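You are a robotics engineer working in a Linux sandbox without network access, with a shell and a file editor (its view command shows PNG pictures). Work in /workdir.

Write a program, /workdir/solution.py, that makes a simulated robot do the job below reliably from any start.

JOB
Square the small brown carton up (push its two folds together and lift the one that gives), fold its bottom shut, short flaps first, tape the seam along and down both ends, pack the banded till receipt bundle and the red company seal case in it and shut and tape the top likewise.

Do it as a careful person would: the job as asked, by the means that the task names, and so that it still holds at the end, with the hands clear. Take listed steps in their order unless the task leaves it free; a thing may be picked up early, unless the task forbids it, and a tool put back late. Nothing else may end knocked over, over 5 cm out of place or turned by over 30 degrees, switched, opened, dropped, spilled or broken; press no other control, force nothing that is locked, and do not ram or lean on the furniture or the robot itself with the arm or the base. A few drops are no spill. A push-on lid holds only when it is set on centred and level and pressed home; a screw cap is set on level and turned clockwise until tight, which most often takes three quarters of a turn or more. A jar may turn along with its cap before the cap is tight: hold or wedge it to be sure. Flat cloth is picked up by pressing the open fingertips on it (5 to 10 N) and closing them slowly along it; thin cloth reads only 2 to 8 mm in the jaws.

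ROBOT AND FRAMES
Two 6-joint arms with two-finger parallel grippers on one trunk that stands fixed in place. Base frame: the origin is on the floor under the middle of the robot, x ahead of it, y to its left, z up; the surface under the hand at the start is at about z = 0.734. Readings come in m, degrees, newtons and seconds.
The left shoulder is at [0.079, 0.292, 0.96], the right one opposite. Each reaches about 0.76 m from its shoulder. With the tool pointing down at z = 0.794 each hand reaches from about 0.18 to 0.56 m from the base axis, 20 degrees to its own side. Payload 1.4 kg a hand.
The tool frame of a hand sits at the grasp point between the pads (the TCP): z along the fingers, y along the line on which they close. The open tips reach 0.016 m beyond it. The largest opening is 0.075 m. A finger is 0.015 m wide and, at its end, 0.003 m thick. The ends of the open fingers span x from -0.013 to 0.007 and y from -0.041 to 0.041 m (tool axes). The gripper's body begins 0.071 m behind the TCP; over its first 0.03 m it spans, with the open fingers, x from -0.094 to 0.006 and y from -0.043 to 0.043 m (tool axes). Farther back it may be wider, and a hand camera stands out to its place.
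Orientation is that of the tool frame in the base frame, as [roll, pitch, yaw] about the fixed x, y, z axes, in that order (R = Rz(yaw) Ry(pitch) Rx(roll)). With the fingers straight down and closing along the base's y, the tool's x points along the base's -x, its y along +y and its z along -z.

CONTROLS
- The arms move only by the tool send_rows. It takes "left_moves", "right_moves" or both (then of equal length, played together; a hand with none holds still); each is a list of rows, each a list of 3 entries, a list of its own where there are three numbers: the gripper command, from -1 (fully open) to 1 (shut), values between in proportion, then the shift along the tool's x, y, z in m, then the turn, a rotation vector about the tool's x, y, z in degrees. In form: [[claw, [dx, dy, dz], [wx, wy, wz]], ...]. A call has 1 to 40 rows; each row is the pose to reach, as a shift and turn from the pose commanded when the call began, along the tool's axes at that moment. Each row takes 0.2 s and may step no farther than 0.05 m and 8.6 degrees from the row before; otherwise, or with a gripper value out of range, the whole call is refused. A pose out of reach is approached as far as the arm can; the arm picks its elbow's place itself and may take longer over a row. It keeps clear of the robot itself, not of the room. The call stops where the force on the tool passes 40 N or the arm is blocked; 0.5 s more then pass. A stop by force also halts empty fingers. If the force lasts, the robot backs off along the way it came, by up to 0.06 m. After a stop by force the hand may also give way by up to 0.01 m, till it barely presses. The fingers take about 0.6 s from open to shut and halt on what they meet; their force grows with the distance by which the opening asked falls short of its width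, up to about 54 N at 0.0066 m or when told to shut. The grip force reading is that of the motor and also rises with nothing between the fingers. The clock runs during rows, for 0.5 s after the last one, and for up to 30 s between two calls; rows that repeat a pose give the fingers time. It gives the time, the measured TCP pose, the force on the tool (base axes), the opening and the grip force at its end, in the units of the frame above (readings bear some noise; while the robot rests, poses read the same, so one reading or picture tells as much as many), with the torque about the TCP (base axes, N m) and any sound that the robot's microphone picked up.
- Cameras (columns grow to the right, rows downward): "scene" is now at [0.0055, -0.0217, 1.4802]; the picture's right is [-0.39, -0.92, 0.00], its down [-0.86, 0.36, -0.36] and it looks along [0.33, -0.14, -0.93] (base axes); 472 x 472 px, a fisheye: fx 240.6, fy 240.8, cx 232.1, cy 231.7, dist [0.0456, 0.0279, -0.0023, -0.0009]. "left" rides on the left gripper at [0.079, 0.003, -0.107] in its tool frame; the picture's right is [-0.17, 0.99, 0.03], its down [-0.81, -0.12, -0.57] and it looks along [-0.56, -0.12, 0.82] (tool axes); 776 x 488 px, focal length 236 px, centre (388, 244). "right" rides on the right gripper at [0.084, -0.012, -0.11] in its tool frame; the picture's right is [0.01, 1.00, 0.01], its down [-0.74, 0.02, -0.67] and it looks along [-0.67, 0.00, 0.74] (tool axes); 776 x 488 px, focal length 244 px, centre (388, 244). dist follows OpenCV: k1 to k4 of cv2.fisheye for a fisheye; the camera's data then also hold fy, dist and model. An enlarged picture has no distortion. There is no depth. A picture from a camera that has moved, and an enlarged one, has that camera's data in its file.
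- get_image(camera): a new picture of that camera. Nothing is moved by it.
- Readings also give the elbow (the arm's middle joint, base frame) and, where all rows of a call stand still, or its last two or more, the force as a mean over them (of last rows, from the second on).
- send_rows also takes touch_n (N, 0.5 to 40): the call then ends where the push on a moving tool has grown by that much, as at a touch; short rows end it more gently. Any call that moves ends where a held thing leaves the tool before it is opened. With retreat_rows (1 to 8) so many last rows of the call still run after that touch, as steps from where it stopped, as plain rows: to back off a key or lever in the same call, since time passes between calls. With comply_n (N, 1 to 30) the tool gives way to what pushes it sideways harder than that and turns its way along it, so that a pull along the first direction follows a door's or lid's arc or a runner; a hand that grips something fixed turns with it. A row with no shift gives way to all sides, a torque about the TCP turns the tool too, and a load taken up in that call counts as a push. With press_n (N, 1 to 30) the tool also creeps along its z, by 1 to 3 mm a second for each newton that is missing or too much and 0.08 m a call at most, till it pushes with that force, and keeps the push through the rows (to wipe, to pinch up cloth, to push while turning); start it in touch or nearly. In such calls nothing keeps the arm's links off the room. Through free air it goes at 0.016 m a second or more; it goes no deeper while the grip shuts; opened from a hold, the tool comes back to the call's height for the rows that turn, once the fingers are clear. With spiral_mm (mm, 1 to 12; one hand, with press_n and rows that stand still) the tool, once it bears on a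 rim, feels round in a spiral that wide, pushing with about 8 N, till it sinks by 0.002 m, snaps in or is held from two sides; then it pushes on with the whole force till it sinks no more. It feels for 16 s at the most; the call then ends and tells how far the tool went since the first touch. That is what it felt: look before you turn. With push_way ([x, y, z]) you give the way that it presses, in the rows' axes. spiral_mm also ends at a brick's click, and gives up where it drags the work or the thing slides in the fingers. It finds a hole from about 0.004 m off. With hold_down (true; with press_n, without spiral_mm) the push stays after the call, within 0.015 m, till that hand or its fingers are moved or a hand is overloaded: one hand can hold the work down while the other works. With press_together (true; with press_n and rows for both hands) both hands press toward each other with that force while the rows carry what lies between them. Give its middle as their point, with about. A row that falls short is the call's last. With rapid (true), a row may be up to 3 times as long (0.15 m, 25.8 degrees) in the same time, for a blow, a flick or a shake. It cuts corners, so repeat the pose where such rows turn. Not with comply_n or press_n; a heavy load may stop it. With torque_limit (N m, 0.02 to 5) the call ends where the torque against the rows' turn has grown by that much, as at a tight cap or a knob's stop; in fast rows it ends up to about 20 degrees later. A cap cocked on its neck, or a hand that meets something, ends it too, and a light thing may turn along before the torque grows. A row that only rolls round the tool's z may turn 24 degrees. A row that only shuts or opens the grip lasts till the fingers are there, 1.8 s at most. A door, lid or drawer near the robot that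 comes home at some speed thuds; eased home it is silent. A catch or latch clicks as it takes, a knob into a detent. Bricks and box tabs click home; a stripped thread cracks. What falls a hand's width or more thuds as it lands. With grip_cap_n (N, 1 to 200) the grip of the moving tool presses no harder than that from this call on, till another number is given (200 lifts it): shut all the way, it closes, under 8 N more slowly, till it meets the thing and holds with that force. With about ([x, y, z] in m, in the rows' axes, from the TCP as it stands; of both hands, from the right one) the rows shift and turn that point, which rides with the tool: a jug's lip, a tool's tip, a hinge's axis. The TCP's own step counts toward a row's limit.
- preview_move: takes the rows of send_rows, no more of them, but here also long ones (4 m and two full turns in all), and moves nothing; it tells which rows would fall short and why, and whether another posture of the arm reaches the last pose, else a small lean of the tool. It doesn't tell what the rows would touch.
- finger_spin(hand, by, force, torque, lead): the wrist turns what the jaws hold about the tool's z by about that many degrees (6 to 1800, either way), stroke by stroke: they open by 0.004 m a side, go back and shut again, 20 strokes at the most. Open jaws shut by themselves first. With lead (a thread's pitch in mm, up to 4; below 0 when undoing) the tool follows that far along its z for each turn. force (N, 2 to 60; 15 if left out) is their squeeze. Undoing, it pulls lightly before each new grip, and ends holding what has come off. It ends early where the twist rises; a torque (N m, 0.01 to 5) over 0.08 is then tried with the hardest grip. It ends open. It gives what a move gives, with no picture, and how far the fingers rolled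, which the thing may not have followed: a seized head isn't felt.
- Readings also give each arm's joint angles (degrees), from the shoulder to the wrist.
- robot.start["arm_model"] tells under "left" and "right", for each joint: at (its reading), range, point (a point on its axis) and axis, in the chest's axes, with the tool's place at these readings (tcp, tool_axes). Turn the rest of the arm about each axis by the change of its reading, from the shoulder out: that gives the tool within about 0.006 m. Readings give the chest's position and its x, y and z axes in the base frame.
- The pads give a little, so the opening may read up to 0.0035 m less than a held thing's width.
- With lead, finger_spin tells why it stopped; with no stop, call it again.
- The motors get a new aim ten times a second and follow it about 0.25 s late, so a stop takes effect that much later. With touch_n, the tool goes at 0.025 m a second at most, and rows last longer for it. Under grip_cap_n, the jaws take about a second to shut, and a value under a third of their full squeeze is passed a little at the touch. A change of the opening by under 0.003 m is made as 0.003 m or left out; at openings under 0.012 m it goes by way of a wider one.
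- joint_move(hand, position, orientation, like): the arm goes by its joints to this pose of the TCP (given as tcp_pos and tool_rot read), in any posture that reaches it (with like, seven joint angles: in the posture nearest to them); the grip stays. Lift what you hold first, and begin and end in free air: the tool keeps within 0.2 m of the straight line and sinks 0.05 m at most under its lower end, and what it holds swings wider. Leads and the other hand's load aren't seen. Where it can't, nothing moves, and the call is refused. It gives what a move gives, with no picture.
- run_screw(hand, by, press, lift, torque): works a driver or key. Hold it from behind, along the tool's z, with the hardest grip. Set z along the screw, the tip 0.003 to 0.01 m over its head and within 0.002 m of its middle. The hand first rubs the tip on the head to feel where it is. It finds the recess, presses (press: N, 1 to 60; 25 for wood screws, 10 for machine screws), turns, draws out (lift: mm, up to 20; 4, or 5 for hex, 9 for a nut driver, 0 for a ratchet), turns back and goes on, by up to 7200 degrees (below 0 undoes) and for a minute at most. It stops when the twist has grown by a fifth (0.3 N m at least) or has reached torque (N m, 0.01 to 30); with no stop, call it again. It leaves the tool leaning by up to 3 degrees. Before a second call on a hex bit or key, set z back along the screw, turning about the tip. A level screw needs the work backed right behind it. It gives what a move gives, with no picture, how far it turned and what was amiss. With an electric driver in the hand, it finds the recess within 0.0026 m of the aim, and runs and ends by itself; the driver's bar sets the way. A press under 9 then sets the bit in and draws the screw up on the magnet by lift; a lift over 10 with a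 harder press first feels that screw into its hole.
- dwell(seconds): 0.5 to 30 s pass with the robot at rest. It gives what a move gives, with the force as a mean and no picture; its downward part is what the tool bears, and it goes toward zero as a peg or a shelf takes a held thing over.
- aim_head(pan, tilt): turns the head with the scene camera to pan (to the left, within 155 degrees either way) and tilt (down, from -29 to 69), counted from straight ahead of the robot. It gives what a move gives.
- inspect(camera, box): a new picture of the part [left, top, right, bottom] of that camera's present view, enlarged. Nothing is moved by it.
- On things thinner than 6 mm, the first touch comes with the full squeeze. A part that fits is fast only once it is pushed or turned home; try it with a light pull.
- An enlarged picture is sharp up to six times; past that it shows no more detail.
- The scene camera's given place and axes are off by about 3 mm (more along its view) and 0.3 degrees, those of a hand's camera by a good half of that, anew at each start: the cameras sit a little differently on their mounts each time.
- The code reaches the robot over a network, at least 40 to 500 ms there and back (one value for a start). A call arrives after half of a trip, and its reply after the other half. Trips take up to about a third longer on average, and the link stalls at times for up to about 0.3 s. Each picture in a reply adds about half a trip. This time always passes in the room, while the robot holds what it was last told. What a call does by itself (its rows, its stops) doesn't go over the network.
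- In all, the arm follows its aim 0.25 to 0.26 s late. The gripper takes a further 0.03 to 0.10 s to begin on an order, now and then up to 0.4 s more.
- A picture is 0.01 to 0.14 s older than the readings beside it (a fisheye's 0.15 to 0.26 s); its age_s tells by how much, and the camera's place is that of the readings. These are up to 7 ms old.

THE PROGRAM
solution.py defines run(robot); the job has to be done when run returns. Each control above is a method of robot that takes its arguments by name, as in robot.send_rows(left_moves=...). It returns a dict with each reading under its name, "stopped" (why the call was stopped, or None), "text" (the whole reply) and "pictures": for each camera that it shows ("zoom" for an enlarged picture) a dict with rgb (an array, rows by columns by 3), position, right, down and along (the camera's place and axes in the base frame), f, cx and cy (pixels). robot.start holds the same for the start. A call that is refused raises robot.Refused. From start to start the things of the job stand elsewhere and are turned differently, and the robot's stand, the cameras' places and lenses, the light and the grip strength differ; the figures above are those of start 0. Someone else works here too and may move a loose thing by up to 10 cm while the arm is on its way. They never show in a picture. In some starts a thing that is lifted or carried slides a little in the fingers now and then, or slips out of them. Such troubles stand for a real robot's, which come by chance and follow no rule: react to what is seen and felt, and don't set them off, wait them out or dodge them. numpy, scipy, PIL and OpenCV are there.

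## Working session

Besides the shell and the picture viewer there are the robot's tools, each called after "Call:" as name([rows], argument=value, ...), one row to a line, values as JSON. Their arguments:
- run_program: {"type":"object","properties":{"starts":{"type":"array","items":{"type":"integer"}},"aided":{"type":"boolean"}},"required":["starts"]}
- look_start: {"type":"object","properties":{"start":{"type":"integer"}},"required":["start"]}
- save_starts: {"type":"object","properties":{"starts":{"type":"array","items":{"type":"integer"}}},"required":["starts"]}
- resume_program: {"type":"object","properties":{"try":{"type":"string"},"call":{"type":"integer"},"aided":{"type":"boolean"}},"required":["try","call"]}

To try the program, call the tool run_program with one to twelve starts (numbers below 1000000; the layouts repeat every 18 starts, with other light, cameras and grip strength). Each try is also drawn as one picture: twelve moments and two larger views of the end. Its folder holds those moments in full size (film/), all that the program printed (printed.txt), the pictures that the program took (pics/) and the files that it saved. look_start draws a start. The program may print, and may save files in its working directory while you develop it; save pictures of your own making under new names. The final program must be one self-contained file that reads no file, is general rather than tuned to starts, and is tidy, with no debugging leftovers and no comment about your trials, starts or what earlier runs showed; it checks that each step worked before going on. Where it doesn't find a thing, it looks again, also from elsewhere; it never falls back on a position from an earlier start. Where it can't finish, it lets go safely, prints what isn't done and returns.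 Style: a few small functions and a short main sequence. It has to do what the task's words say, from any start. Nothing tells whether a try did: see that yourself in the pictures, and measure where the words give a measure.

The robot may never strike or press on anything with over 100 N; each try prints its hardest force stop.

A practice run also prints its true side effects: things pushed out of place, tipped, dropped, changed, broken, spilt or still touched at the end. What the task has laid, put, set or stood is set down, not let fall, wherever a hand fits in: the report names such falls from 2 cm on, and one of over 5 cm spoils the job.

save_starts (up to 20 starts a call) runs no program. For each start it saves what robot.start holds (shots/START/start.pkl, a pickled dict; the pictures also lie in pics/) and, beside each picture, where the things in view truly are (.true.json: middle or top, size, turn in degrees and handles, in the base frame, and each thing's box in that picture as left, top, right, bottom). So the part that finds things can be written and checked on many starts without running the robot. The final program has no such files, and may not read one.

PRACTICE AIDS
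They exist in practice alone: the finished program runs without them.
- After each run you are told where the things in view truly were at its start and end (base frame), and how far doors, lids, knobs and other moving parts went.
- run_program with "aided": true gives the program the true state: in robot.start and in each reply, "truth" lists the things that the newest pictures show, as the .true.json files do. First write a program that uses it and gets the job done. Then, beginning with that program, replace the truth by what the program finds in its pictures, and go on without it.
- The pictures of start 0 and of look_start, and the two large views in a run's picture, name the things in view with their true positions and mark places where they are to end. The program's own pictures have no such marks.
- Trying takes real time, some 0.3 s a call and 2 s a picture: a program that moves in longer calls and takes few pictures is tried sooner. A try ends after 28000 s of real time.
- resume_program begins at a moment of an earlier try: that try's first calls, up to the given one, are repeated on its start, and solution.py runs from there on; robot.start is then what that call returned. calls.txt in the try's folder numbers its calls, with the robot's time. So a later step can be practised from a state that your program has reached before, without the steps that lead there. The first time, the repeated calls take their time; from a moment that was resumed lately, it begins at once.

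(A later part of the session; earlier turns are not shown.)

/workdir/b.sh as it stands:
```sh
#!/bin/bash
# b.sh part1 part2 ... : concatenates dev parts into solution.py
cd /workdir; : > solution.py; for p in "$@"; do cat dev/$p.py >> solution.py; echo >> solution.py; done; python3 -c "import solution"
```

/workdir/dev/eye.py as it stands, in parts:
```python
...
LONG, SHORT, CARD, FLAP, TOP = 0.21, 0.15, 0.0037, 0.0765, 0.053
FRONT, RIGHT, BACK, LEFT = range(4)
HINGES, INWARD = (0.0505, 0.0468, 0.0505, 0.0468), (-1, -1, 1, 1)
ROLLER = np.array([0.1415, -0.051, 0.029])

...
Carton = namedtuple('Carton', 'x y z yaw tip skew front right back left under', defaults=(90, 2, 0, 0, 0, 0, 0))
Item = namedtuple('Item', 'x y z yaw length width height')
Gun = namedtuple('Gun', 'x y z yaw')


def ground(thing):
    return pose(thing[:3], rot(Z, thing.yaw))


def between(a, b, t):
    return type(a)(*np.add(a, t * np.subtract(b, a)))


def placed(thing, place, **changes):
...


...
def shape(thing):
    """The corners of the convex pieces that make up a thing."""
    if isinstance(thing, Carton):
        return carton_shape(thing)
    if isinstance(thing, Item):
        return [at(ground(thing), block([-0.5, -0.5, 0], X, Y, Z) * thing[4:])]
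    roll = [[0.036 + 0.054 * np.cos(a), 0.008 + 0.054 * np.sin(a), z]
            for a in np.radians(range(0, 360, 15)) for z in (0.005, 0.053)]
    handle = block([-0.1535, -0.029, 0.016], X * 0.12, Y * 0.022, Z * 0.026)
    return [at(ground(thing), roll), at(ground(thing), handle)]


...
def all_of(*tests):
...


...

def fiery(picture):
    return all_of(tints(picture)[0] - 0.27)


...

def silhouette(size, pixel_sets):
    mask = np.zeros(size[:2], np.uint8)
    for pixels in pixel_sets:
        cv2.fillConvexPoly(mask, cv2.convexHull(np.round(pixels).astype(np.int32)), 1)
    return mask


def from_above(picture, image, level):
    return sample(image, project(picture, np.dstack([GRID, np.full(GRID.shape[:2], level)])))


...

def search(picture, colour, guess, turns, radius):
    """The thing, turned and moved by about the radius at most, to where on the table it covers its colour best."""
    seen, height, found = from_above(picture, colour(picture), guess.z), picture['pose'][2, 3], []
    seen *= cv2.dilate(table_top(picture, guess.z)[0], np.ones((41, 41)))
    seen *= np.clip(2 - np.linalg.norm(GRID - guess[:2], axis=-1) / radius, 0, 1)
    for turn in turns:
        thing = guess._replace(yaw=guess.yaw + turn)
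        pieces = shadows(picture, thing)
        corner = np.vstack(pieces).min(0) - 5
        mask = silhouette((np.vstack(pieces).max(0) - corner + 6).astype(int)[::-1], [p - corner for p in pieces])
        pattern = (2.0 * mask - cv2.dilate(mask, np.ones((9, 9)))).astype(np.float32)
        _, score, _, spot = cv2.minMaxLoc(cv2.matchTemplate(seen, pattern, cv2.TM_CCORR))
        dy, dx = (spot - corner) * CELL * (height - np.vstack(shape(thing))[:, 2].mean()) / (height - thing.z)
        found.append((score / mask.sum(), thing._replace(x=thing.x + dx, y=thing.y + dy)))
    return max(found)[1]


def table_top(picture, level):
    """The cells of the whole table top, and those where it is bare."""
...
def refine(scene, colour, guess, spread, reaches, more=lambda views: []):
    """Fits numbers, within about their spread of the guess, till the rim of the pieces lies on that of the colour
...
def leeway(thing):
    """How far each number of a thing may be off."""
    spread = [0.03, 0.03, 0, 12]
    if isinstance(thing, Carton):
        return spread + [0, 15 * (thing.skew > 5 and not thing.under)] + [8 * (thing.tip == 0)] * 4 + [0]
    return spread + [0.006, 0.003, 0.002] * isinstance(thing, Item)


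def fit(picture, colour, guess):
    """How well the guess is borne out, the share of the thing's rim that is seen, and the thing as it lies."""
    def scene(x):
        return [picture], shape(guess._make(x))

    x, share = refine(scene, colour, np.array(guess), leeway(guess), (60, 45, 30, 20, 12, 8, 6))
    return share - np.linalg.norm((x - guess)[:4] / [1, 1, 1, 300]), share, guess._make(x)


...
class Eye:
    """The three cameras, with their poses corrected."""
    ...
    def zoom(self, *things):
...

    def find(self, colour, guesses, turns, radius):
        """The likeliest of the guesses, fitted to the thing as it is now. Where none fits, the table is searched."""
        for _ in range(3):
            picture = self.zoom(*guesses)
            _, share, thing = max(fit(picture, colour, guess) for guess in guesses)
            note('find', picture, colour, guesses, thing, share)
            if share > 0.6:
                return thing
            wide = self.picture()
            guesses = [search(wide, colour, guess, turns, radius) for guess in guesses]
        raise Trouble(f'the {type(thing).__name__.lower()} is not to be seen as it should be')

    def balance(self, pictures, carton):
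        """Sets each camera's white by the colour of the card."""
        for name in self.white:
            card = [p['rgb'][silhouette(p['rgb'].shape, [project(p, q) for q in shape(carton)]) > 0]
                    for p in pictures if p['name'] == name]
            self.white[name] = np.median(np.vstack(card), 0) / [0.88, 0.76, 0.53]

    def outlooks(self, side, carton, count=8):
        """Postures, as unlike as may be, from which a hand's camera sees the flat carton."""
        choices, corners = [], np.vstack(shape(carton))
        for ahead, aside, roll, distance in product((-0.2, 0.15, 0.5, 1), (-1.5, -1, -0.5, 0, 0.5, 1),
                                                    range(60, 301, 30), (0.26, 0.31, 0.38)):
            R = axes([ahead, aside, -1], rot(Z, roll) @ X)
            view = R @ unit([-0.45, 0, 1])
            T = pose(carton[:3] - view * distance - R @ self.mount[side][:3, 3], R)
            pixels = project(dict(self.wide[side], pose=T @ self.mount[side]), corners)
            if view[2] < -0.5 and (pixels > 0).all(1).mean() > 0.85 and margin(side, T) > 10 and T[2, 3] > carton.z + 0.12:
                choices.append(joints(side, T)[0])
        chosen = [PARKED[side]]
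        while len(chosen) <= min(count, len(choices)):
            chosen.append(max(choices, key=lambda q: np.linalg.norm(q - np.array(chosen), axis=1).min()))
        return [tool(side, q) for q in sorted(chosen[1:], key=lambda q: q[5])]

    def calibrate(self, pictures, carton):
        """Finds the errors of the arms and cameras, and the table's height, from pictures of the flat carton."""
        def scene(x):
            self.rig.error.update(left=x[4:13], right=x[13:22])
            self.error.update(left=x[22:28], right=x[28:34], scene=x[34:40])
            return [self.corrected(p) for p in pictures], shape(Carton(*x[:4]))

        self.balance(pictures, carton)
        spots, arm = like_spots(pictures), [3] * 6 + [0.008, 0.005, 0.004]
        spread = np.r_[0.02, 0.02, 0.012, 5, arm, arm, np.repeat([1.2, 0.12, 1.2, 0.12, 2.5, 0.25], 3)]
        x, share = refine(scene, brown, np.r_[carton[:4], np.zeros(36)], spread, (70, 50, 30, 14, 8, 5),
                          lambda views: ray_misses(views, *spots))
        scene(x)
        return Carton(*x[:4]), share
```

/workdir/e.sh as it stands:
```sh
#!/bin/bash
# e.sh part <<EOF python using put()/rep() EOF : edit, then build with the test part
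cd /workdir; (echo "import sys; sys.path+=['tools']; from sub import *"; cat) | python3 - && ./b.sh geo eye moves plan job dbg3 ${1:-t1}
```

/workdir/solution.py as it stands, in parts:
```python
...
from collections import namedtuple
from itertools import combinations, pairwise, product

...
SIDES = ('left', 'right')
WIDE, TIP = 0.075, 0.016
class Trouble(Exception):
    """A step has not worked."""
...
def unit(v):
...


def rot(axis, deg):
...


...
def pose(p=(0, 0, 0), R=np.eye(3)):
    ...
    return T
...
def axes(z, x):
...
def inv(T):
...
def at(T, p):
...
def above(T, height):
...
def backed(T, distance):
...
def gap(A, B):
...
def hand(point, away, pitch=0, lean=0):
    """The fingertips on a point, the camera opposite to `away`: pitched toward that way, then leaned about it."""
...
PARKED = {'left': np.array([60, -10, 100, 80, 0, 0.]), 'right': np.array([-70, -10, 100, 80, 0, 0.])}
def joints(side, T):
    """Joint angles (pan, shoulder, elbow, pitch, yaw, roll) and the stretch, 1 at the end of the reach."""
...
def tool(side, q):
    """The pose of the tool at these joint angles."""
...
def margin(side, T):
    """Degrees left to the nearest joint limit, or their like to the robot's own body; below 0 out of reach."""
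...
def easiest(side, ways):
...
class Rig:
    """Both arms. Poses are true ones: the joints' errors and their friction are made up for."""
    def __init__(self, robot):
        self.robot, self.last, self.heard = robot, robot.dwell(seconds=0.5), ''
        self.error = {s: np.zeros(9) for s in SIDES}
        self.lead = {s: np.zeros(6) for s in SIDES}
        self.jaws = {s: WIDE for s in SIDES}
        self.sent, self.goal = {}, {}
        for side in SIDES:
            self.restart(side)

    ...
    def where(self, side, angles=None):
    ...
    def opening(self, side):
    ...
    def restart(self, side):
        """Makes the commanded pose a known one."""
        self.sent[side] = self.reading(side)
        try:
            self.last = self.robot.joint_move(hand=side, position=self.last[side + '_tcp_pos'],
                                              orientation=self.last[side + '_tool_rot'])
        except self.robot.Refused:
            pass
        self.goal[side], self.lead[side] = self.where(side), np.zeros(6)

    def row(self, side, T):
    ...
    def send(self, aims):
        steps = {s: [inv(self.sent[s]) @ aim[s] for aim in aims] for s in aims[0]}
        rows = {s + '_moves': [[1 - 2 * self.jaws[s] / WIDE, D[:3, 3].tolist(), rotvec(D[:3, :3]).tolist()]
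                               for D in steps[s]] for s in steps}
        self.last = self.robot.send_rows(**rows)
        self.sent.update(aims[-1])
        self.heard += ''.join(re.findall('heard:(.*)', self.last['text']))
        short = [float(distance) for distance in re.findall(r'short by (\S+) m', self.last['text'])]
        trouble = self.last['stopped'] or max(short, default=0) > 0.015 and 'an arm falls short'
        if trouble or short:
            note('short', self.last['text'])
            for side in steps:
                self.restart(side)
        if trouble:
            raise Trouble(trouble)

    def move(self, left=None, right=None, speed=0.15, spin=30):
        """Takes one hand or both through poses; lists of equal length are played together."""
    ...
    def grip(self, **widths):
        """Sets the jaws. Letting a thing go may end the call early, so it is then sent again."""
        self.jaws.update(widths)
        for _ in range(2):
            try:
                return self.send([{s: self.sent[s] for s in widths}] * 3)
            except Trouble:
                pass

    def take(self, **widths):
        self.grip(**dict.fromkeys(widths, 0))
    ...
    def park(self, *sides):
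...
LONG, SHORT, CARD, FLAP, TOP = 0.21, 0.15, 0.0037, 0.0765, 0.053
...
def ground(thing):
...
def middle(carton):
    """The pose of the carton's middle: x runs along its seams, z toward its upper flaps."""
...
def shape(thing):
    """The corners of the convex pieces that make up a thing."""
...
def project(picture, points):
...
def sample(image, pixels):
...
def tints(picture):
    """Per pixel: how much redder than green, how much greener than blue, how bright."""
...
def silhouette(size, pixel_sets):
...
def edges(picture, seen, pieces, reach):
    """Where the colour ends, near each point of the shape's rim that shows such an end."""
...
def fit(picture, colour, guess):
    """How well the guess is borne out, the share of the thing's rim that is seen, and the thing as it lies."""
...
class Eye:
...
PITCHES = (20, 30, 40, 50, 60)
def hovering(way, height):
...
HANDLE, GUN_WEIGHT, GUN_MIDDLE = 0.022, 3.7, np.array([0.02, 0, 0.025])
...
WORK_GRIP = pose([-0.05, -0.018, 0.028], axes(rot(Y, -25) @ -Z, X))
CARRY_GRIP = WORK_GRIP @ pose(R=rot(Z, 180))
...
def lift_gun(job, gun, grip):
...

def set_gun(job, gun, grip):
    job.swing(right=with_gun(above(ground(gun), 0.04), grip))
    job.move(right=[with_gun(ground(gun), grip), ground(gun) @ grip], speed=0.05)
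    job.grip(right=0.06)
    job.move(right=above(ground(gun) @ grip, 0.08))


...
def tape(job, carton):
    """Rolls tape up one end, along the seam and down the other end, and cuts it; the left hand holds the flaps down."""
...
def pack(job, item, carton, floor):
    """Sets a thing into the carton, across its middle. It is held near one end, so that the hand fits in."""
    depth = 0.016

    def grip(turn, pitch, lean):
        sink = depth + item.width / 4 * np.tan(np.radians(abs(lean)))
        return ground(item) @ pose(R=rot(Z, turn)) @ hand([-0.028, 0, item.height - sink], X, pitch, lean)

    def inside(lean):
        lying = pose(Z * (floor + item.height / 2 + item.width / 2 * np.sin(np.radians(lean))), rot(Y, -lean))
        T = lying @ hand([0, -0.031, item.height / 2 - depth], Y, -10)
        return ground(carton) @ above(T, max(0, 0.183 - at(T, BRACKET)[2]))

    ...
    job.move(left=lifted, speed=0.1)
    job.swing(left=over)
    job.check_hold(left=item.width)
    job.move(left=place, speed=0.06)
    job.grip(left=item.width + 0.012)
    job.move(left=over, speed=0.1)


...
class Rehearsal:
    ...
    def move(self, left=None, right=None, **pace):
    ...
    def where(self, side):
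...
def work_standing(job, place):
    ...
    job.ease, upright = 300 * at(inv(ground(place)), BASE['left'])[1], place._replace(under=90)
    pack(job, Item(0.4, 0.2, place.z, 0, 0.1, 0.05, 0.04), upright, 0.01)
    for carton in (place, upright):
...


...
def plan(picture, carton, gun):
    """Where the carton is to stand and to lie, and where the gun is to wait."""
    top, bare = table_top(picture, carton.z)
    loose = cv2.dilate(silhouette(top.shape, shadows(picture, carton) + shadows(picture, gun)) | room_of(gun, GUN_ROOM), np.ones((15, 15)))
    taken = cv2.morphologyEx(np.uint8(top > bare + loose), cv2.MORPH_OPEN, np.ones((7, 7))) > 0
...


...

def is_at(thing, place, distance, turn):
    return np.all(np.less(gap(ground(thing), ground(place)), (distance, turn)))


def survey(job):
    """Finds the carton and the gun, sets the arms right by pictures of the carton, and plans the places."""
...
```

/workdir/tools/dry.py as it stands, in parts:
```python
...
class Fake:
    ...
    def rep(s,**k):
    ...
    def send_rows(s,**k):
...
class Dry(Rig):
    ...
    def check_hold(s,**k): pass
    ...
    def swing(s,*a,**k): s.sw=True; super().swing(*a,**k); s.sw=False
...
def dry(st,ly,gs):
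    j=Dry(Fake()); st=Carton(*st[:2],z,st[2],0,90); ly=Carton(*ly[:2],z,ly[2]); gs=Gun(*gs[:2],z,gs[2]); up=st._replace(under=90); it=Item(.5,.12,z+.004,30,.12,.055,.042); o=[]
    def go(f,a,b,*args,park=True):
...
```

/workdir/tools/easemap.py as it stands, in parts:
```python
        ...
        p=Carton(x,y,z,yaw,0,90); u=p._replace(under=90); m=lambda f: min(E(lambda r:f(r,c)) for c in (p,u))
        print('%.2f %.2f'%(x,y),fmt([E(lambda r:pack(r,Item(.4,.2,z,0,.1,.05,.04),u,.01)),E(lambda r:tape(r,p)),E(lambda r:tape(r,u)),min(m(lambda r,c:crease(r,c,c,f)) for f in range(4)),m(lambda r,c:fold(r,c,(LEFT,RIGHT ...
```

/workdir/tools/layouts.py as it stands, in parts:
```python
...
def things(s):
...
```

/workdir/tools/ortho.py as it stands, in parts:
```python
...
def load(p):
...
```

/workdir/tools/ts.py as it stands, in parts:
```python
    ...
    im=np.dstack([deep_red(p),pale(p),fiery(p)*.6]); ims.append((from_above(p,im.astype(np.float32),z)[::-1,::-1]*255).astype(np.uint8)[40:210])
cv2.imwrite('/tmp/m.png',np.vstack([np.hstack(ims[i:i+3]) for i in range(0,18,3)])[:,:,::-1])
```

```bash
cd /workdir && ./e.sh <<'E'
rep('moves','''    holds = ([hand([-0.06, 0, TOP], X, pitch), hand([-0.05, 0.058, TOP], X, pitch, -46)] for pitch in PITCHES[1:])
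    before, across, beside, after = easiest('left', (hovering(middle(carton) @ pair, 0.09) for pair in holds))
''','''    beside = middle(carton) @ hand([-0.04, 0.058, TOP], rot(Z, -50) @ X, 60)
    before, across, _ = easiest('left', (hovering([middle(carton) @ hand([-0.06, 0, TOP], X, pitch)], 0.09)
                                         for pitch in PITCHES[1:]))
''',"job.move(left=[job.where('left'), after])","job.move(left=[job.where('left'), backed(job.where('left'), 0.02), above(beside, 0.09)], speed=0.08)",
"        job.jaws['left'] = 0\n        job.move(left=[above(beside","        job.jaws['left'] = 0.012\n        job.move(left=[above(beside")
E
cat > tools/appr.py <<'E'
import sys,pickle; sys.path+=['.','tools']
from solution import *
rng=np.random.default_rng(0); ims=[]
def share(p,col,t,seen):
    w,n,tg,c=edges(p,seen,shape(t),8); return (abs(((project(p,w@np.vstack(shape(t)))-tg)*n).sum(1))<4).sum()/max(c,1)
for d in sys.argv[1:]:
    k=0
    for a in pickle.load(open('runs/%s/A.pkl'%d,'rb'))[:15]:
        if a['move'] in ('lane','far'): continue
        t=globals()[a['thing'][0]](*a['thing'][1]); p=a['p']; col=brown if isinstance(t,Carton) else fiery if isinstance(t,Gun) else pale if t.length>.11 else deep_red
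        seen=col(p); _,s,f=fit(p,col,t); o=[]
        for r in (.02,.05):
            o.append(max(share(p,col,t._replace(x=t.x+r*np.cos(b),y=t.y+r*np.sin(b)),seen) for b in np.arange(0,6.28,.4)))
        print(a['move'],p['name'],'share %.2f moved'%share(p,col,t,seen),np.round(o,2),'fit %.2f %.0f mm %.0f deg'%(s,*np.multiply(gap(ground(t),ground(f)),[1000,1])))
        im=p['rgb'].copy(); m=silhouette(im.shape,[project(p,q) for q in shape(t)]); im[cv2.dilate(m,np.ones((5,5)))>m]=(255,0,255); ims.append(cv2.resize(im,(250,180),interpolation=cv2.INTER_AREA))
ims+=[ims[0]*0]*(-len(ims)%6); cv2.imwrite('/tmp/m.png',np.vstack([np.hstack(ims[i:i+6]) for i in range(0,len(ims),6)])[...,::-1])
E
python3 tools/appr.py 062_start0 064_start0
```

```text
lift_gun right share 0.56 moved [0.48 0.18] fit 0.48 24 mm 1 deg
lift_gun scene share 0.94 moved [0.42 0.27] fit 0.90 0 mm 0 deg
tape left share 0.34 moved [0.59 0.32] fit 0.74 8 mm 0 degTraceback (most recent call last):
  File "/workdir/tools/appr.py", line 11, in <module>
    seen=col(p); _,s,f=fit(p,col,t); o=[]
                       ~~~^^^^^^^^^
  File "/workdir/solution.py", line 511, in fit
    x, share = refine(scene, colour, np.array(guess), leeway(guess), (60, 45, 30, 20, 12, 8, 6))
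               ~~~~~~^^^^^^^^^^^^^^^^^^^^^^^^^^^^^^^^^^^^^^^^^^^^^^^^^^^^^^^^^^^^^^^^^^^^^^^^^^^
  File "/workdir/solution.py", line 488, in refine
    found = [edges(view, s, pieces, reach) for view, s in zip(views, seen)]
             ~~~~~^^^^^^^^^^^^^^^^^^^^^^^^
  File "/workdir/solution.py", line 467, in edges
    profile = sample(seen, points[:, None] + normals[:, None] * steps[:, None])
  File "/workdir/solution.py", line 353, in sample
    return cv2.remap(image, pixels.astype(np.float32), None, cv2.INTER_LINEAR)
           ~~~~~~~~~^^^^^^^^^^^^^^^^^^^^^^^^^^^^^^^^^^^^^^^^^^^^^^^^^^^^^^^^^^
cv2.error: OpenCV(4.12.0) /io/opencv/modules/imgproc/src/imgwarp.cpp:1703: error: (-215:Assertion failed) !_map1.empty() in function 'remap'
```

View /tmp/m.png

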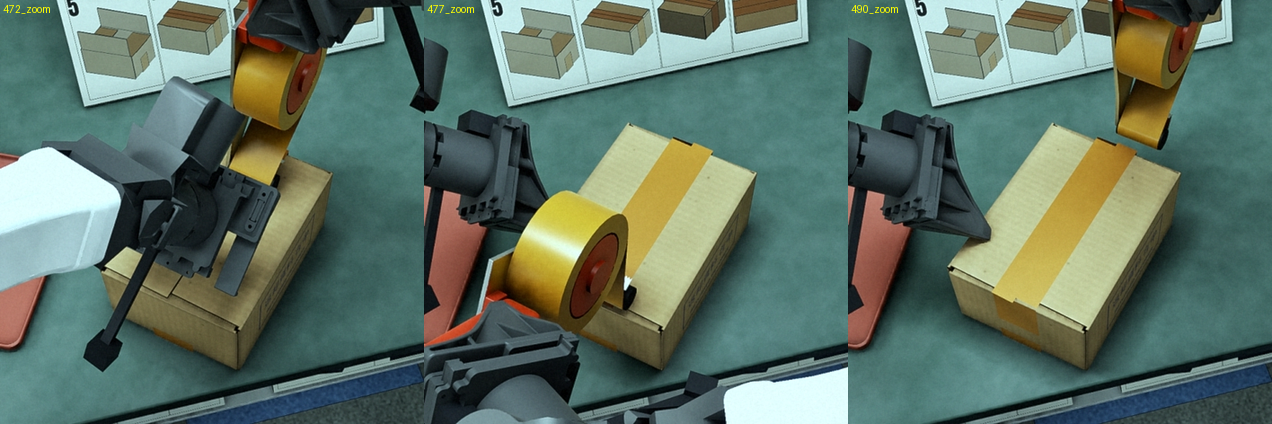

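```bash
cd /workdir && sed -i "s/in ('lane','far'): continue/in ('lane','far') or a['p']['name']!='scene': continue/; s/(250,180)/(220,220)/" tools/appr.py; python3 tools/appr.py 062_start0 064_start0 065_start0
```

```text
lift_gun scene share 0.94 moved [0.42 0.27] fit 0.90 0 mm 0 deg
tape scene share 0.67 moved [0.2  0.09] fit 0.67 0 mm 0 deg
lay_down scene share 0.70 moved [0.36 0.06] fit 0.72 0 mm 0 deg
stand_up scene share 0.67 moved [0.3  0.04] fit 0.62 1 mm 0 deg
pack scene share 0.72 moved [0.28 0.04] fit 0.72 0 mm 0 deg
pack scene share 0.66 moved [0.35 0.14] fit 0.69 2 mm 1 deg
crease scene share 0.46 moved [0.16 0.05] fit 0.47 1 mm 0 deg
crease scene share 0.94 moved [0.4  0.23] fit 0.93 0 mm 0 deg
fold scene share 0.82 moved [0.45 0.26] fit 0.80 1 mm 0 deg
crease scene share 0.97 moved [0.35 0.21] fit 0.93 0 mm 0 deg
crease scene share 0.38 moved [0.17 0.14] fit 0.34 0 mm 0 deg
fold scene share 0.92 moved [0.36 0.31] fit 0.88 0 mm 0 deg
lift_gun scene share 0.94 moved [0.41 0.28] fit 0.92 1 mm 0 deg
tape scene share 0.56 moved [0.27 0.25] fit 0.56 0 mm 0 deg
```

View /tmp/m.png

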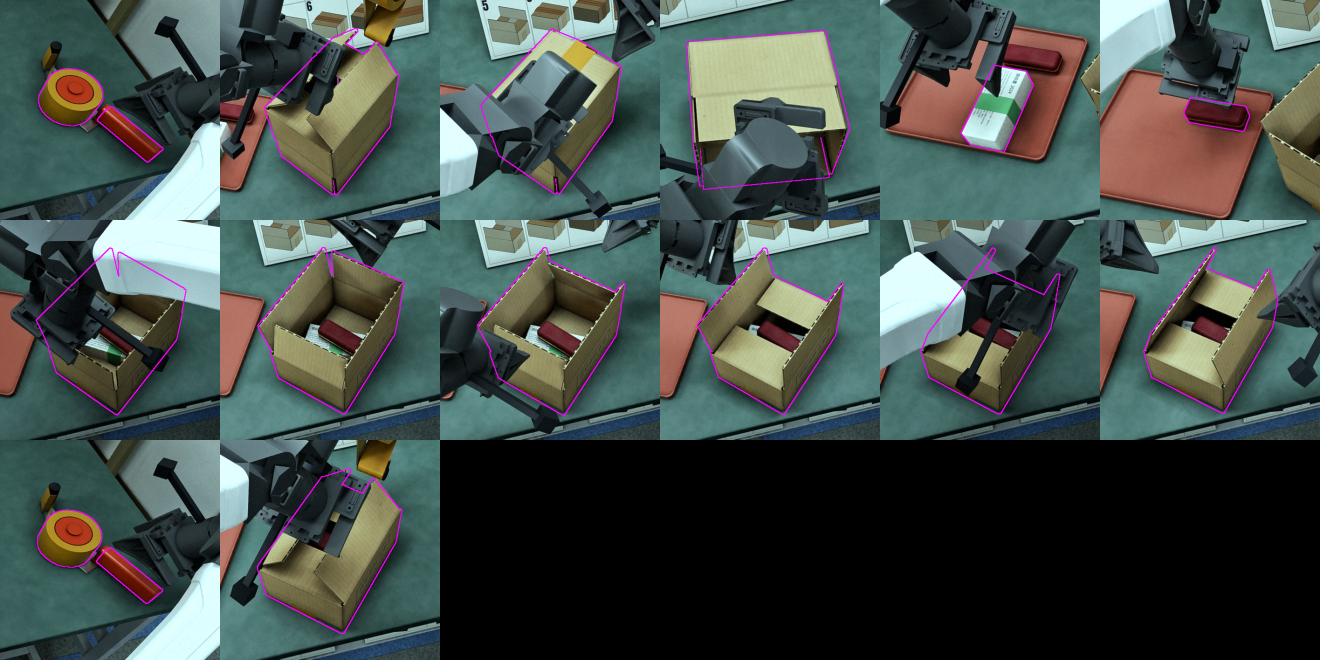

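```bash
cd /workdir && python3 - <<'E'
import sys,pickle,glob; sys.path+=['.','tools']
from solution import *
for f in ('runs/053_start0/L.pkl','runs/065_start0/L.pkl'):
  for l in pickle.load(open(f,'rb')):
    p=l['p']; t=np.dstack(tints(p)); th=globals()[l['thing'][0]](*l['thing'][1])
    if l['col']=='fiery':
        P=at(ground(th),[[.036+.046*np.cos(a),.008+.046*np.sin(a),.053] for a in range(6)]); print('roll',np.median(sample(t,project(p,P)[None])[0],0),l['share'])
    else:
        m=cv2.erode(silhouette(t.shape,[project(p,q) for q in shape(th)]),np.ones((9,9)))>0; print('card',np.percentile(t[m],[5,50,90],axis=0).T.round(2).tolist())
E
```

```text
roll [0.267 1.177 0.641] 0.7846153846153846
card [[0.12, 0.14, 0.15], [0.27, 0.34, 0.36], [0.63, 0.73, 0.76]]
roll [0.292 1.195 0.614] 0.9310344827586207
roll [0.3   1.118 0.61 ] 0.9139784946236559
card [[0.12, 0.14, 0.15], [0.27, 0.34, 0.36], [0.63, 0.73, 0.76]]
card [[0.12, 0.14, 0.15], [0.27, 0.34, 0.36], [0.63, 0.73, 0.76]]
card [[0.12, 0.14, 0.15], [0.27, 0.34, 0.36], [0.63, 0.73, 0.76]]
card [[0.12, 0.14, 0.15], [0.27, 0.34, 0.36], [0.63, 0.73, 0.76]]
card [[0.12, 0.14, 0.15], [0.27, 0.34, 0.36], [0.63, 0.73, 0.76]]
card [[0.12, 0.14, 0.15], [0.27, 0.34, 0.36], [0.63, 0.73, 0.76]]
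card [[0.12, 0.14, 0.15], [0.27, 0.34, 0.36], [0.63, 0.73, 0.76]]
card [[0.1, 0.18, 0.23], [-0.06, 0.34, 0.43], [0.1, 0.53, 0.82]]
card [[0.07, 0.18, 0.28], [-0.09, 0.34, 0.44], [0.02, 0.38, 0.81]]
card [[0.1, 0.2, 0.24], [-0.05, 0.38, 0.44], [0.04, 0.46, 0.8]]
roll [0.25  1.06  0.666] 0.680672268907563
card [[0.1, 0.12, 0.28], [0.26, 0.3, 0.84], [0.3, 0.79, 0.86]]
roll [0.25  1.068 0.664] 0.6590909090909091
roll [0.241 1.135 0.674] 0.6588235294117647
```

```bash
cd /workdir && cat > dev/job.py <<'E'

# ---------------------------------------------------------------- the job

class Job(Rig):
    """The arms, the cameras and what is known of the things."""

    def __init__(self, robot):
        super().__init__(robot)
        self.eye = Eye(self)
        self.carton = self.standing = self.lying = self.gun = self.gun_home = self.gun_stand = None

    def approach(self, thing, left=None, right=None):
        """Goes near a thing and makes sure that it is still there; where the arms hide it, they make way once."""
        back = dict(self.goal)
        self.swing(left, right)
        if not self.eye.still_there(thing):
            self.swing(**back)
            if not self.eye.still_there(thing):
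                raise Trouble(f'the {name_of(thing)} has been moved')
            self.swing(left, right)

    def attempt(self, moves, *args):
        """Makes the moves and clears the view. Tells whether they went through."""
        try:
            moves(self, *args)
            self.park()
            return True
        except Trouble as trouble:
            print(f'{moves.__name__}: {trouble}')
            self.let_go()
            return False

    def let_go(self):
        self.grip(**{s: min(WIDE, self.opening(s) + 0.012) for s in SIDES})
        for side in SIDES:
            with suppress(Trouble):
                self.move(**{side: easiest(side, [[backed(self.where(side), d)] for d in (0.1, 0.05, 0)])})
                self.swing(**{side: tool(side, joints(side, self.goal[side])[0] - [0, 15, 0, 0, 0, 0])})
        self.park()

    def see_carton(self, *guesses):
        self.carton = self.eye.find([self.carton, *guesses], range(-45, 46, 5))
        return self.carton

    def see_gun(self, *guesses):
        self.gun = self.eye.find([self.gun, *guesses], range(-180, 180, 6))
        return self.gun


def tries(count):
    yield from range(count)
    raise Trouble(f'{count} tries have failed')


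def calibrate(job):
    """Finds the flat carton and sets the arms and cameras right by pictures of it."""
    job.park()
    for _ in tries(3):
        guess = search(job.eye.picture(), Carton(0.4, -0.1, TABLE, -90), range(-85, 90, 5), 1)
        carton = job.eye.find([guess], range(-45, 46, 5))
        pictures = [job.eye.zoom(carton)]
        for side in SIDES:
            pictures += job.eye.look_round(side, carton, 8)
        if job.eye.still_there(carton):
            job.carton, share = job.eye.calibrate(pictures, carton)
            note('survey', job, None, pictures, share)
            if share > 0.4:
                return


def choose_places(job):
    overview = job.eye.picture()
    job.gun = search(overview, Gun(0.45, -0.55, job.carton.z, 0), range(-180, 180, 6), 0.3)
    job.gun_home = job.see_gun()
    job.standing, job.lying, job.gun_stand = plan(overview, job.see_carton(), job.gun)


def carry_gun(job, place):
    lift_gun(job, job.gun, CARRY_GRIP)
    set_gun(job, place, CARRY_GRIP)


def put_gun(job, place):
    for _ in tries(5):
        if is_at(job.see_gun(place), place, 0.025, 8):
            return
        job.attempt(carry_gun, place)


def get_ready(job):
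    calibrate(job)
    choose_places(job)
    put_gun(job, job.gun_stand)


def square_up(job):
    for _ in tries(9):
        carton = job.see_carton(job.lying, job.carton._replace(skew=60))
        if carton.skew > 40:
            return
        if is_at(carton, job.lying, 0.02, 8):
            job.attempt(square, carton)
        else:
            job.attempt(slide, carton, job.lying)


def stand(job):
    for _ in tries(4):
        place = placed(job.carton, job.standing, tip=0, back=-12)
        if job.see_carton(place).tip == 0:
            return
        job.attempt(stand_up, job.carton, place)


def make_true(job):
    for _ in tries(4):
        if abs(job.see_carton(placed(job.carton, job.standing, skew=90)).skew - 90) < 4:
            return
        job.attempt(true_up, job.carton, job.standing)


def with_flaps(carton, flaps, angle):
    return carton._replace(**{carton._fields[6 + flap]: angle for flap in flaps})


def fold_flaps(job, flaps, push_to, rest):
    for flap in flaps:
        for _ in tries(3):
            if job.attempt(crease, job.see_carton(), job.standing, flap):
                break
        job.carton = with_flaps(job.carton, [flap], 20)
    for _ in tries(3):
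        if job.attempt(fold, job.see_carton(), flaps, push_to):
            break
    job.carton = with_flaps(job.carton, flaps, rest)


def fold_short_flaps(job):
    fold_flaps(job, (LEFT, RIGHT), 165, 90)


def fold_long_flaps(job):
    fold_flaps(job, (BACK, FRONT), 90, 46)


def use_gun(job, carton):
    lift_gun(job, job.gun, WORK_GRIP)
    try:
        tape(job, carton)
    finally:
        set_gun(job, job.gun_stand, WORK_GRIP)


def is_taped(job, carton):
    """Whether the seam and both ends are yellower all along the tape's way than beside it."""
    def covered(picture, points):
        lanes = at(middle(carton), np.add(points, np.multiply.outer([[0], [-0.045], [0.045]], Y)))
        yellow = sample(tints(picture)[1], project(picture, lanes))
        note('lane', picture, yellow[0] - yellow[1:].max(0))
        return (yellow[0] - yellow[1:].max(0) > 0.12).all()

    end = np.array([[0.107, 0, TOP - down] for down in (0.012, 0.025, 0.038)])
    if not covered(job.eye.zoom(carton), [*end * [-1, 1, 1], *np.linspace([-0.095, 0, TOP], [0.095, 0, TOP], 20)]):
        return False
    job.jaws['right'] = WIDE
    job.swing(right=middle(carton) @ hand([0.18, -0.07, 0.09], unit(Y - X), 20, -15))
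    picture = job.eye.picture('right')
    job.park()
    return covered(picture, end)


def tape_seam(job):
    for _ in tries(3):
        put_gun(job, job.gun_stand)
        job.attempt(use_gun, job.see_carton())
        if is_taped(job, job.see_carton(with_flaps(job.carton, range(4), 90))):
            return


def turn_over(job):
    lying = job.lying._replace(skew=90, under=90)
    for _ in tries(4):
        if job.see_carton(lying).tip:
            return
        job.attempt(lay_down, job.carton, placed(job.carton, lying))


def is_packed(job, item):
    """Whether the thing shows through the carton's mouth."""
    picture = job.eye.zoom(job.see_carton())
    rim = at(middle(job.carton), list(product((-0.09, 0.09), (-0.06, 0.06), [HINGES[FRONT] + FLAP])))
    mouth, whole = (covered_by(picture, pieces) for pieces in ([rim], shape(placed(item, job.carton))))
    note('lane', picture, (colour_of(item)(picture)[mouth] > 0.7).sum() / whole.sum())
    return (colour_of(item)(picture)[mouth] > 0.7).sum() > 0.1 * whole.sum()


def pack_goods(job):
    turns, floor = range(0, 180, 8), 2 * CARD
    tray = search(job.eye.picture(), Tray(0.5, 0.2, job.carton.z), turns, 0.25)
    red = tints(job.eye.zoom(tray))[0]
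    job.eye.red = np.median(red[red > 0.35])
    for kind in (Bundle, Case):
        item = kind(tray.x, tray.y, tray.z + 0.004)
        for _ in tries(4):
            item = job.eye.find([search(job.eye.picture(), item, turns, 0.15)], turns)
            job.attempt(pack, item, job.see_carton(), floor)
            if is_packed(job, item):
                break
        floor += item.height


def return_gun(job):
    put_gun(job, job.gun_home)


STEPS = {'find the things': [get_ready],
         'square the carton up': [square_up, stand, make_true],
         'fold the bottom shut': [fold_short_flaps, fold_long_flaps],
         'tape the bottom': [tape_seam],
         'pack the goods': [turn_over, stand, pack_goods],
         'fold the top shut': [fold_short_flaps, fold_long_flaps],
         'tape the top': [tape_seam],
         'put the tape gun back': [return_gun]}


def run(robot):
    job, to_do = Job(robot), list(STEPS)
    try:
        while to_do:
            for step in STEPS[to_do[0]]:
                step(job)
            to_do.pop(0)
    except Trouble as trouble:
        with suppress(Trouble):
            job.let_go()
            if job.gun_home:
                return_gun(job)
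                to_do.pop()
        print(f'Given up: {trouble}. Not done: {", ".join(to_do)}.')
E
cat > dev/dbg3.py <<'E'
import pickle,time,os,glob,traceback
np.set_printoptions(precision=3, suppress=True, linewidth=200)
TRUTH={}; LOG=[]; CALLS=[0]; JOB=[]; OUT=[]
_print=print
def log(*a): OUT.append(' '.join(map(str,a))); open('log.txt','w').write('\n'.join(OUT)+'\n')
def print(*a): _print('#%d'%CALLS[0],*a); log('#%d'%CALLS[0],*a)
class Spy:
    def __init__(s,r): s.r=r; s.start=r.start; s.Refused=r.Refused; s.note(r.start)
    def note(s,r):
        if r.get('truth'):
            s.fresh={t['name'].replace('small brown carton','c').strip():t for t in r['truth']}; TRUTH.update(s.fresh)
        h=''.join(re.findall('heard:(.*)',r.get('text','')))
        if h: (print if re.sub('rip|snap|[, ]','',h) else log)('   heard',h)
        return r
    def __getattr__(s,n):
        if n=='fresh': return {}
        def f(**k):
            r=getattr(s.r,n)(**k); CALLS[0]+=1; return s.note(r)
        return f
def errs(g,sides=SIDES):
    return ' '.join('%s e%s F%s'%(s[0],np.round((g.where(s)[:3,3]-g.goal[s][:3,3])*1000).astype(int),np.round(g.last[s+'_force']).astype(int)) for s in sides)
def short(t): return '('+' '.join('%.3f'%v if i<3 or (len(t)==7 and i>3) else '%.0f'%v for i,v in enumerate(t))+')'
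def brief():
    o=[]; T=JOB[0].robot.fresh
    for n,t in sorted(T.items()):
        if 'wall' in n and n!=max(k for k in T if 'wall' in k): continue
        if 'now' in t and 'flap' in n and (abs(t['now'])<3 or 'bottom' in n and JOB[0].carton and JOB[0].carton.under and abs(t['now']-90)<2): continue
        if 'now' in t: o.append('%s=%.0f' % (''.join(w[0] for w in n.split()[1:]).upper(), t['now']))
    for a,b in (('c','c back wall'),('c left wall','c right wall')):
        if a in T and b in T: o.append('%s y%s t%s'%((np.add(T[a]['centre'],T[b]['centre'])/2),T[a].get('yaw'),T[a].get('tilt'))); break
    return ' '.join(o)
NAMES={'Gun':'red tape gun','Bundle':'banded till receipt bundle','Case':'red company seal case'}
def note(kind,*a):
    if not JOB: return
    if kind=='place': log(' place %.0f'%a[0][0],short(a[0][1][:4]))
    if kind=='tips' and isinstance(a[0],Job): log('   tips',*[(at(inv(middle(a[2]))@a[0].where(s),Z*TIP)*1000).round() for s in SIDES],'aim',(at(inv(middle(a[2]))@a[1][0],Z*TIP)*1000).round())
    if kind=='short': print('  !!',[l[:200] for l in a[0].split('\n') if 'short by' in l or 'stop' in l],[f.name+':%d'%f.lineno for f in traceback.extract_stack()[-6:-3]])
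    if kind=='lane': log('  lane',np.round(a[1],2))
    if kind=='still': log(' #%d still %.2f %.0f mm %.0f'%(CALLS[0],a[0],*np.multiply(gap(ground(a[1]),ground(a[2])),[1000,1])))
    if kind=='survey':
        log(' survey %.2f'%a[3],short(a[0].carton[:4]),a[0].error); pickle.dump(dict(pics=a[2],truth=dict(TRUTH),wide=a[0].eye.wide,mount=a[0].eye.mount,place0=a[0].carton[:4]),open('D.pkl','wb'))
    if kind=='plan': pickle.dump(dict(p=a[0],carton=tuple(a[1]),gun=tuple(a[2]),truth=dict(TRUTH)),open('P.pkl','wb'))
    if kind=='find':
        p,gs,t,sh=a; T=JOB[0].robot.fresh.get(NAMES.get(type(t).__name__))
        log(' #%d see %.2f'%(CALLS[0],sh),short(t),'|',brief() if isinstance(t,Carton) else T and (T['centre'],T.get('yaw'),T.get('tilt')) or '')
        if sh<.7: LOG.append(dict(n=CALLS[0],p=p,guesses=[(type(g).__name__,tuple(g)) for g in gs],thing=(type(t).__name__,tuple(t)),share=sh,truth=dict(JOB[0].robot.fresh))); pickle.dump(LOG,open('L.pkl','wb'))
ALL=[s for v in STEPS.values() for s in v]
def save(job,k):
    S={k:(type(v).__name__,tuple(v)) for k,v in vars(job).items() if isinstance(v,tuple) and hasattr(v,'_fields')}
    pickle.dump(dict(k=k,S=S,error=job.error,eye={k:getattr(job.eye,k) for k in ('wide','mount','white','error','red')}),open('S%d.pkl'%CALLS[0],'wb')); log('=== #%d t=%.0f'%(CALLS[0],job.last['clock']),k,ALL[k].__name__ if k<len(ALL) else 'END')
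def begin(robot,f=None):
    robot=Spy(robot)
    if f is None: job=Job(robot); job.k=0
    else:
        job=Job.__new__(Job); Rig.__init__(job,robot); D=pickle.load(open('/workdir/runs/'+f,'rb')); job.error=D['error']; job.eye=Eye.__new__(Eye); vars(job.eye).update({'red':0,**D['eye']},rig=job,robot=robot); job.k=D.get('k')
        for k,(t,v) in D['S'].items(): setattr(job,k,globals()[t](*v))
        for s in SIDES: job.goal[s]=job.where(s)
        CALLS[0]+=int(f.split('/S')[1][:-4])
    JOB.append(job); return job
def play(job,n=99):
    try:
        for k in range(job.k,min(job.k+n,len(ALL))): ALL[k](job); save(job,k+1)
        print('OK')
    except Trouble as t: print('TROUBLE in',k,ALL[k].__name__,t)
def watch(job,label='',sides=SIDES):
    job.eye.zoom(job.carton._replace(tip=0,skew=90,under=0),job.carton); log('  #%d'%CALLS[0],label,errs(job,sides),'op',*['%.1f'%(job.opening(s)*1000) for s in sides],brief())
def watching(job,every=None,fast=.2):
    mv=job.move
    def move(left=None,right=None,**k):
        W=[None if w is None else np.reshape(w,(-1,4,4)) for w in (left,right)]; n=max(len(w) for w in W if w is not None); slow=k.get('speed',.15)<fast; e=every if every and slow else n
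        for i in range(0,n,e):
            try: mv(*[None if w is None else w[i:i+e] for w in W],**k)
            finally:
                if slow: watch(job,sides=[s for s,w in zip(SIDES,W) if w is not None])
    job.move=move
E
cat > dev/all.py <<'E'
def run(robot): play(begin(robot))
E
./e.sh all <<'E'
rep('geo','from itertools','from contextlib import suppress\nfrom itertools',
"""        self.heard += ''.join(re.findall('heard:(.*)', self.last['text']))
""","","self.robot, self.last, self.heard = robot, robot.dwell(seconds=0.5), ''","self.robot, self.last = robot, robot.dwell(seconds=0.5)",
"""        self.last = self.robot.send_rows(**rows)
""","""        try:
            self.last = self.robot.send_rows(**rows)
        except self.robot.Refused as refusal:
            self.last = dict(self.last, stopped=str(refusal))
""","""        try:
            self.last = self.robot.joint_move(hand=side, position=self.last[side + '_tcp_pos'],
                                              orientation=self.last[side + '_tool_rot'])
        except self.robot.Refused:
            pass
""","""        with suppress(self.robot.Refused):
            self.last = self.robot.joint_move(hand=side, position=self.last[side + '_tcp_pos'],
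                                              orientation=self.last[side + '_tool_rot'])
""","""            try:
                return self.send([{s: self.sent[s] for s in widths}] * 3)
            except Trouble:
                pass
""","""            with suppress(Trouble):
                return self.send([{s: self.sent[s] for s in widths}] * 3)
""")
rep('eye',"""Item = namedtuple('Item', 'x y z yaw length width height')
Gun = namedtuple('Gun', 'x y z yaw')
""","""Gun = namedtuple('Gun', 'x y z yaw')
Tray = namedtuple('Tray', 'x y z yaw length width height', defaults=(0, 0.26, 0.23, 0.013))
Bundle = namedtuple('Bundle', Tray._fields, defaults=(0, 0.124, 0.054, 0.042))
Case = namedtuple('Case', Tray._fields, defaults=(0, 0.095, 0.034, 0.028))


def name_of(thing):
    return type(thing).__name__.lower()
""","""def between(a""","""def is_at(thing, place, distance, turn):
    return np.all(np.less(gap(ground(thing), ground(place)), (distance, turn)))


def between(a""","    if isinstance(thing, Item):","    if not isinstance(thing, Gun):",
"ROLLER = np","TABLE = 0.734\nROLLER = np",
"def search(picture, colour, guess,","def search(picture, guess,","from_above(picture, colour(picture), guess.z), picture","from_above(picture, colour_of(guess)(picture), guess.z), picture",
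"return spread + [0.006, 0.003, 0.002] * isinstance(thing, Item)","return (spread + [0.006, 0.003, 0.002])[:len(thing)]",
"def fit(picture, colour, guess)","def fit(picture, guess)","refine(scene, colour, np.array(guess)","refine(scene, colour_of(guess), np.array(guess)",
"""def silhouette(""","""def colour_of(thing):
    return {Carton: brown, Gun: fiery, Tray: fiery, Bundle: pale, Case: deep_red}[type(thing)]


def silhouette(""","""def from_above(""","""def covered_by(picture, pieces):
    return silhouette(picture['rgb'].shape, [project(picture, piece) for piece in pieces]) > 0


def from_above(""",
"""            card = [p['rgb'][silhouette(p['rgb'].shape, [project(p, q) for q in shape(carton)]) > 0]
                    for p in pictures if p['name'] == name]
""","""            card = [p['rgb'][covered_by(p, shape(carton))] for p in pictures if p['name'] == name]
""")
put('eye','''def fiery(picture):
    red, yellow, _ = tints(picture)
    return all_of(np.maximum(red - 0.33, (yellow - 0.75) / 3))''')
s=open('dev/eye.py').read()
a=s.index('    def find(self'); b=s.index('    def balance(')
s=s[:a]+'''    def look_round(self, side, thing, count):
        """Pictures of a thing from a hand's camera, in postures as unlike as may be."""
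        choices, chosen, pictures = list(self.outlooks(side, thing)), [PARKED[side]], []
        while len(chosen) <= min(count, len(choices)):
            chosen.append(max(choices, key=lambda q: np.linalg.norm(q - np.array(chosen), axis=1).min()))
        for q in sorted(chosen[1:], key=lambda q: q[5]):
            self.rig.swing(**{side: tool(side, q)})
            pictures.append(self.picture(side))
        self.rig.park(side)
        return pictures

    def overviews(self):
        """Pictures of the table: from the head, then from either hand."""
        yield self.picture()
        for side, pan in zip(SIDES, (-25, 25)):
            self.rig.swing(**{side: tool(side, [pan, 5, 85, 75, 0, 0])})
            picture = self.picture(side)
            self.rig.park(side)
            yield picture

    def find(self, guesses, turns):
        """The likeliest of the guesses, fitted to the thing as it is now. Where none fits, the table is searched."""
        searches = ([search(picture, guess, turns, 0.25) for guess in guesses] for picture in self.overviews())
        for found in chain([guesses], searches):
            picture = self.zoom(*found)
            _, share, thing = max(fit(picture, guess) for guess in found)
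            note('find', picture, found, thing, share)
            if share > 0.6:
                return thing
        raise Trouble(f'the {name_of(thing)} is not to be seen as it should be')

    def still_there(self, thing):
        _, share, seen = fit(self.zoom(thing), thing)
        note('still', share, seen, thing)
        return share > 0.25 and is_at(seen, thing, 0.005, 3)

'''+s[b:]
a=s.index('    def outlooks('); b=s.index('    def calibrate(')
o='''    def outlooks(self, side, thing):
        """Postures from which a hand's camera sees a flat thing."""
        corners = np.vstack(shape(thing))
        for ahead, aside, roll, distance in product((-0.2, 0.15, 0.5, 1), (-1.5, -1, -0.5, 0, 0.5, 1),
                                                    range(60, 301, 30), (0.26, 0.31, 0.38)):
            R = axes([ahead, aside, -1], rot(Z, roll) @ X)
            view = R @ unit([-0.45, 0, 1])
            T = pose(thing[:3] - view * distance - R @ self.mount[side][:3, 3], R)
            pixels = project(dict(self.wide[side], pose=T @ self.mount[side]), corners)
            if view[2] < -0.5 and (pixels > 0).all(1).mean() > 0.85 and margin(side, T) > 10 and T[2, 3] > thing.z + 0.12:
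                yield joints(side, T)[0]

'''
s=s[:a]+s[b:]; a=s.index('    def look_round('); s=s[:a]+o+s[a:]
open('dev/eye.py','w').write(s)
rep('geo','import combinations','import chain, combinations')
rep('plan','Item(0.4, 0.2, place.z, 0, 0.1, 0.05, 0.04)','Bundle(0.4, 0.2, place.z)',"    top, bare = table_top(picture, carton.z)\n","    note('plan', picture, carton, gun)\n    top, bare = table_top(picture, carton.z)\n")
rep('moves',"""    job.swing(left=over)
    job.check_hold(left=item.width)
    job.move(left=place, speed=0.06)
""","""    try:
        job.approach(carton, left=over)
    except Trouble:
        job.check_hold(left=item.width)
        job.move(left=[lifted, pick], speed=0.08)
        raise
    job.check_hold(left=item.width)
    job.move(left=place, speed=0.06)
""","""def set_gun(job, gun, grip):
""","""def set_gun(job, gun, grip):
    job.check_hold(right=HANDLE)
""")
E
sed -i 's/Item(.4,.2,z,0,.1,.05,.04)/Bundle(.4,.2,z)/' tools/easemap.py; sed -i 's/it=Item(/it=Bundle(/' tools/dry.py; python3 tools/dry.py 0; python3 -c "
from solution import *
print(tool('left',[-25,5,85,75,0,0]))"
```

```text
#0 [[-0.875  0.423  0.235  0.338]
 [ 0.408  0.906 -0.109  0.17 ]
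 [-0.259  0.    -0.966  1.04 ]
 [ 0.     0.     0.     1.   ]]
```

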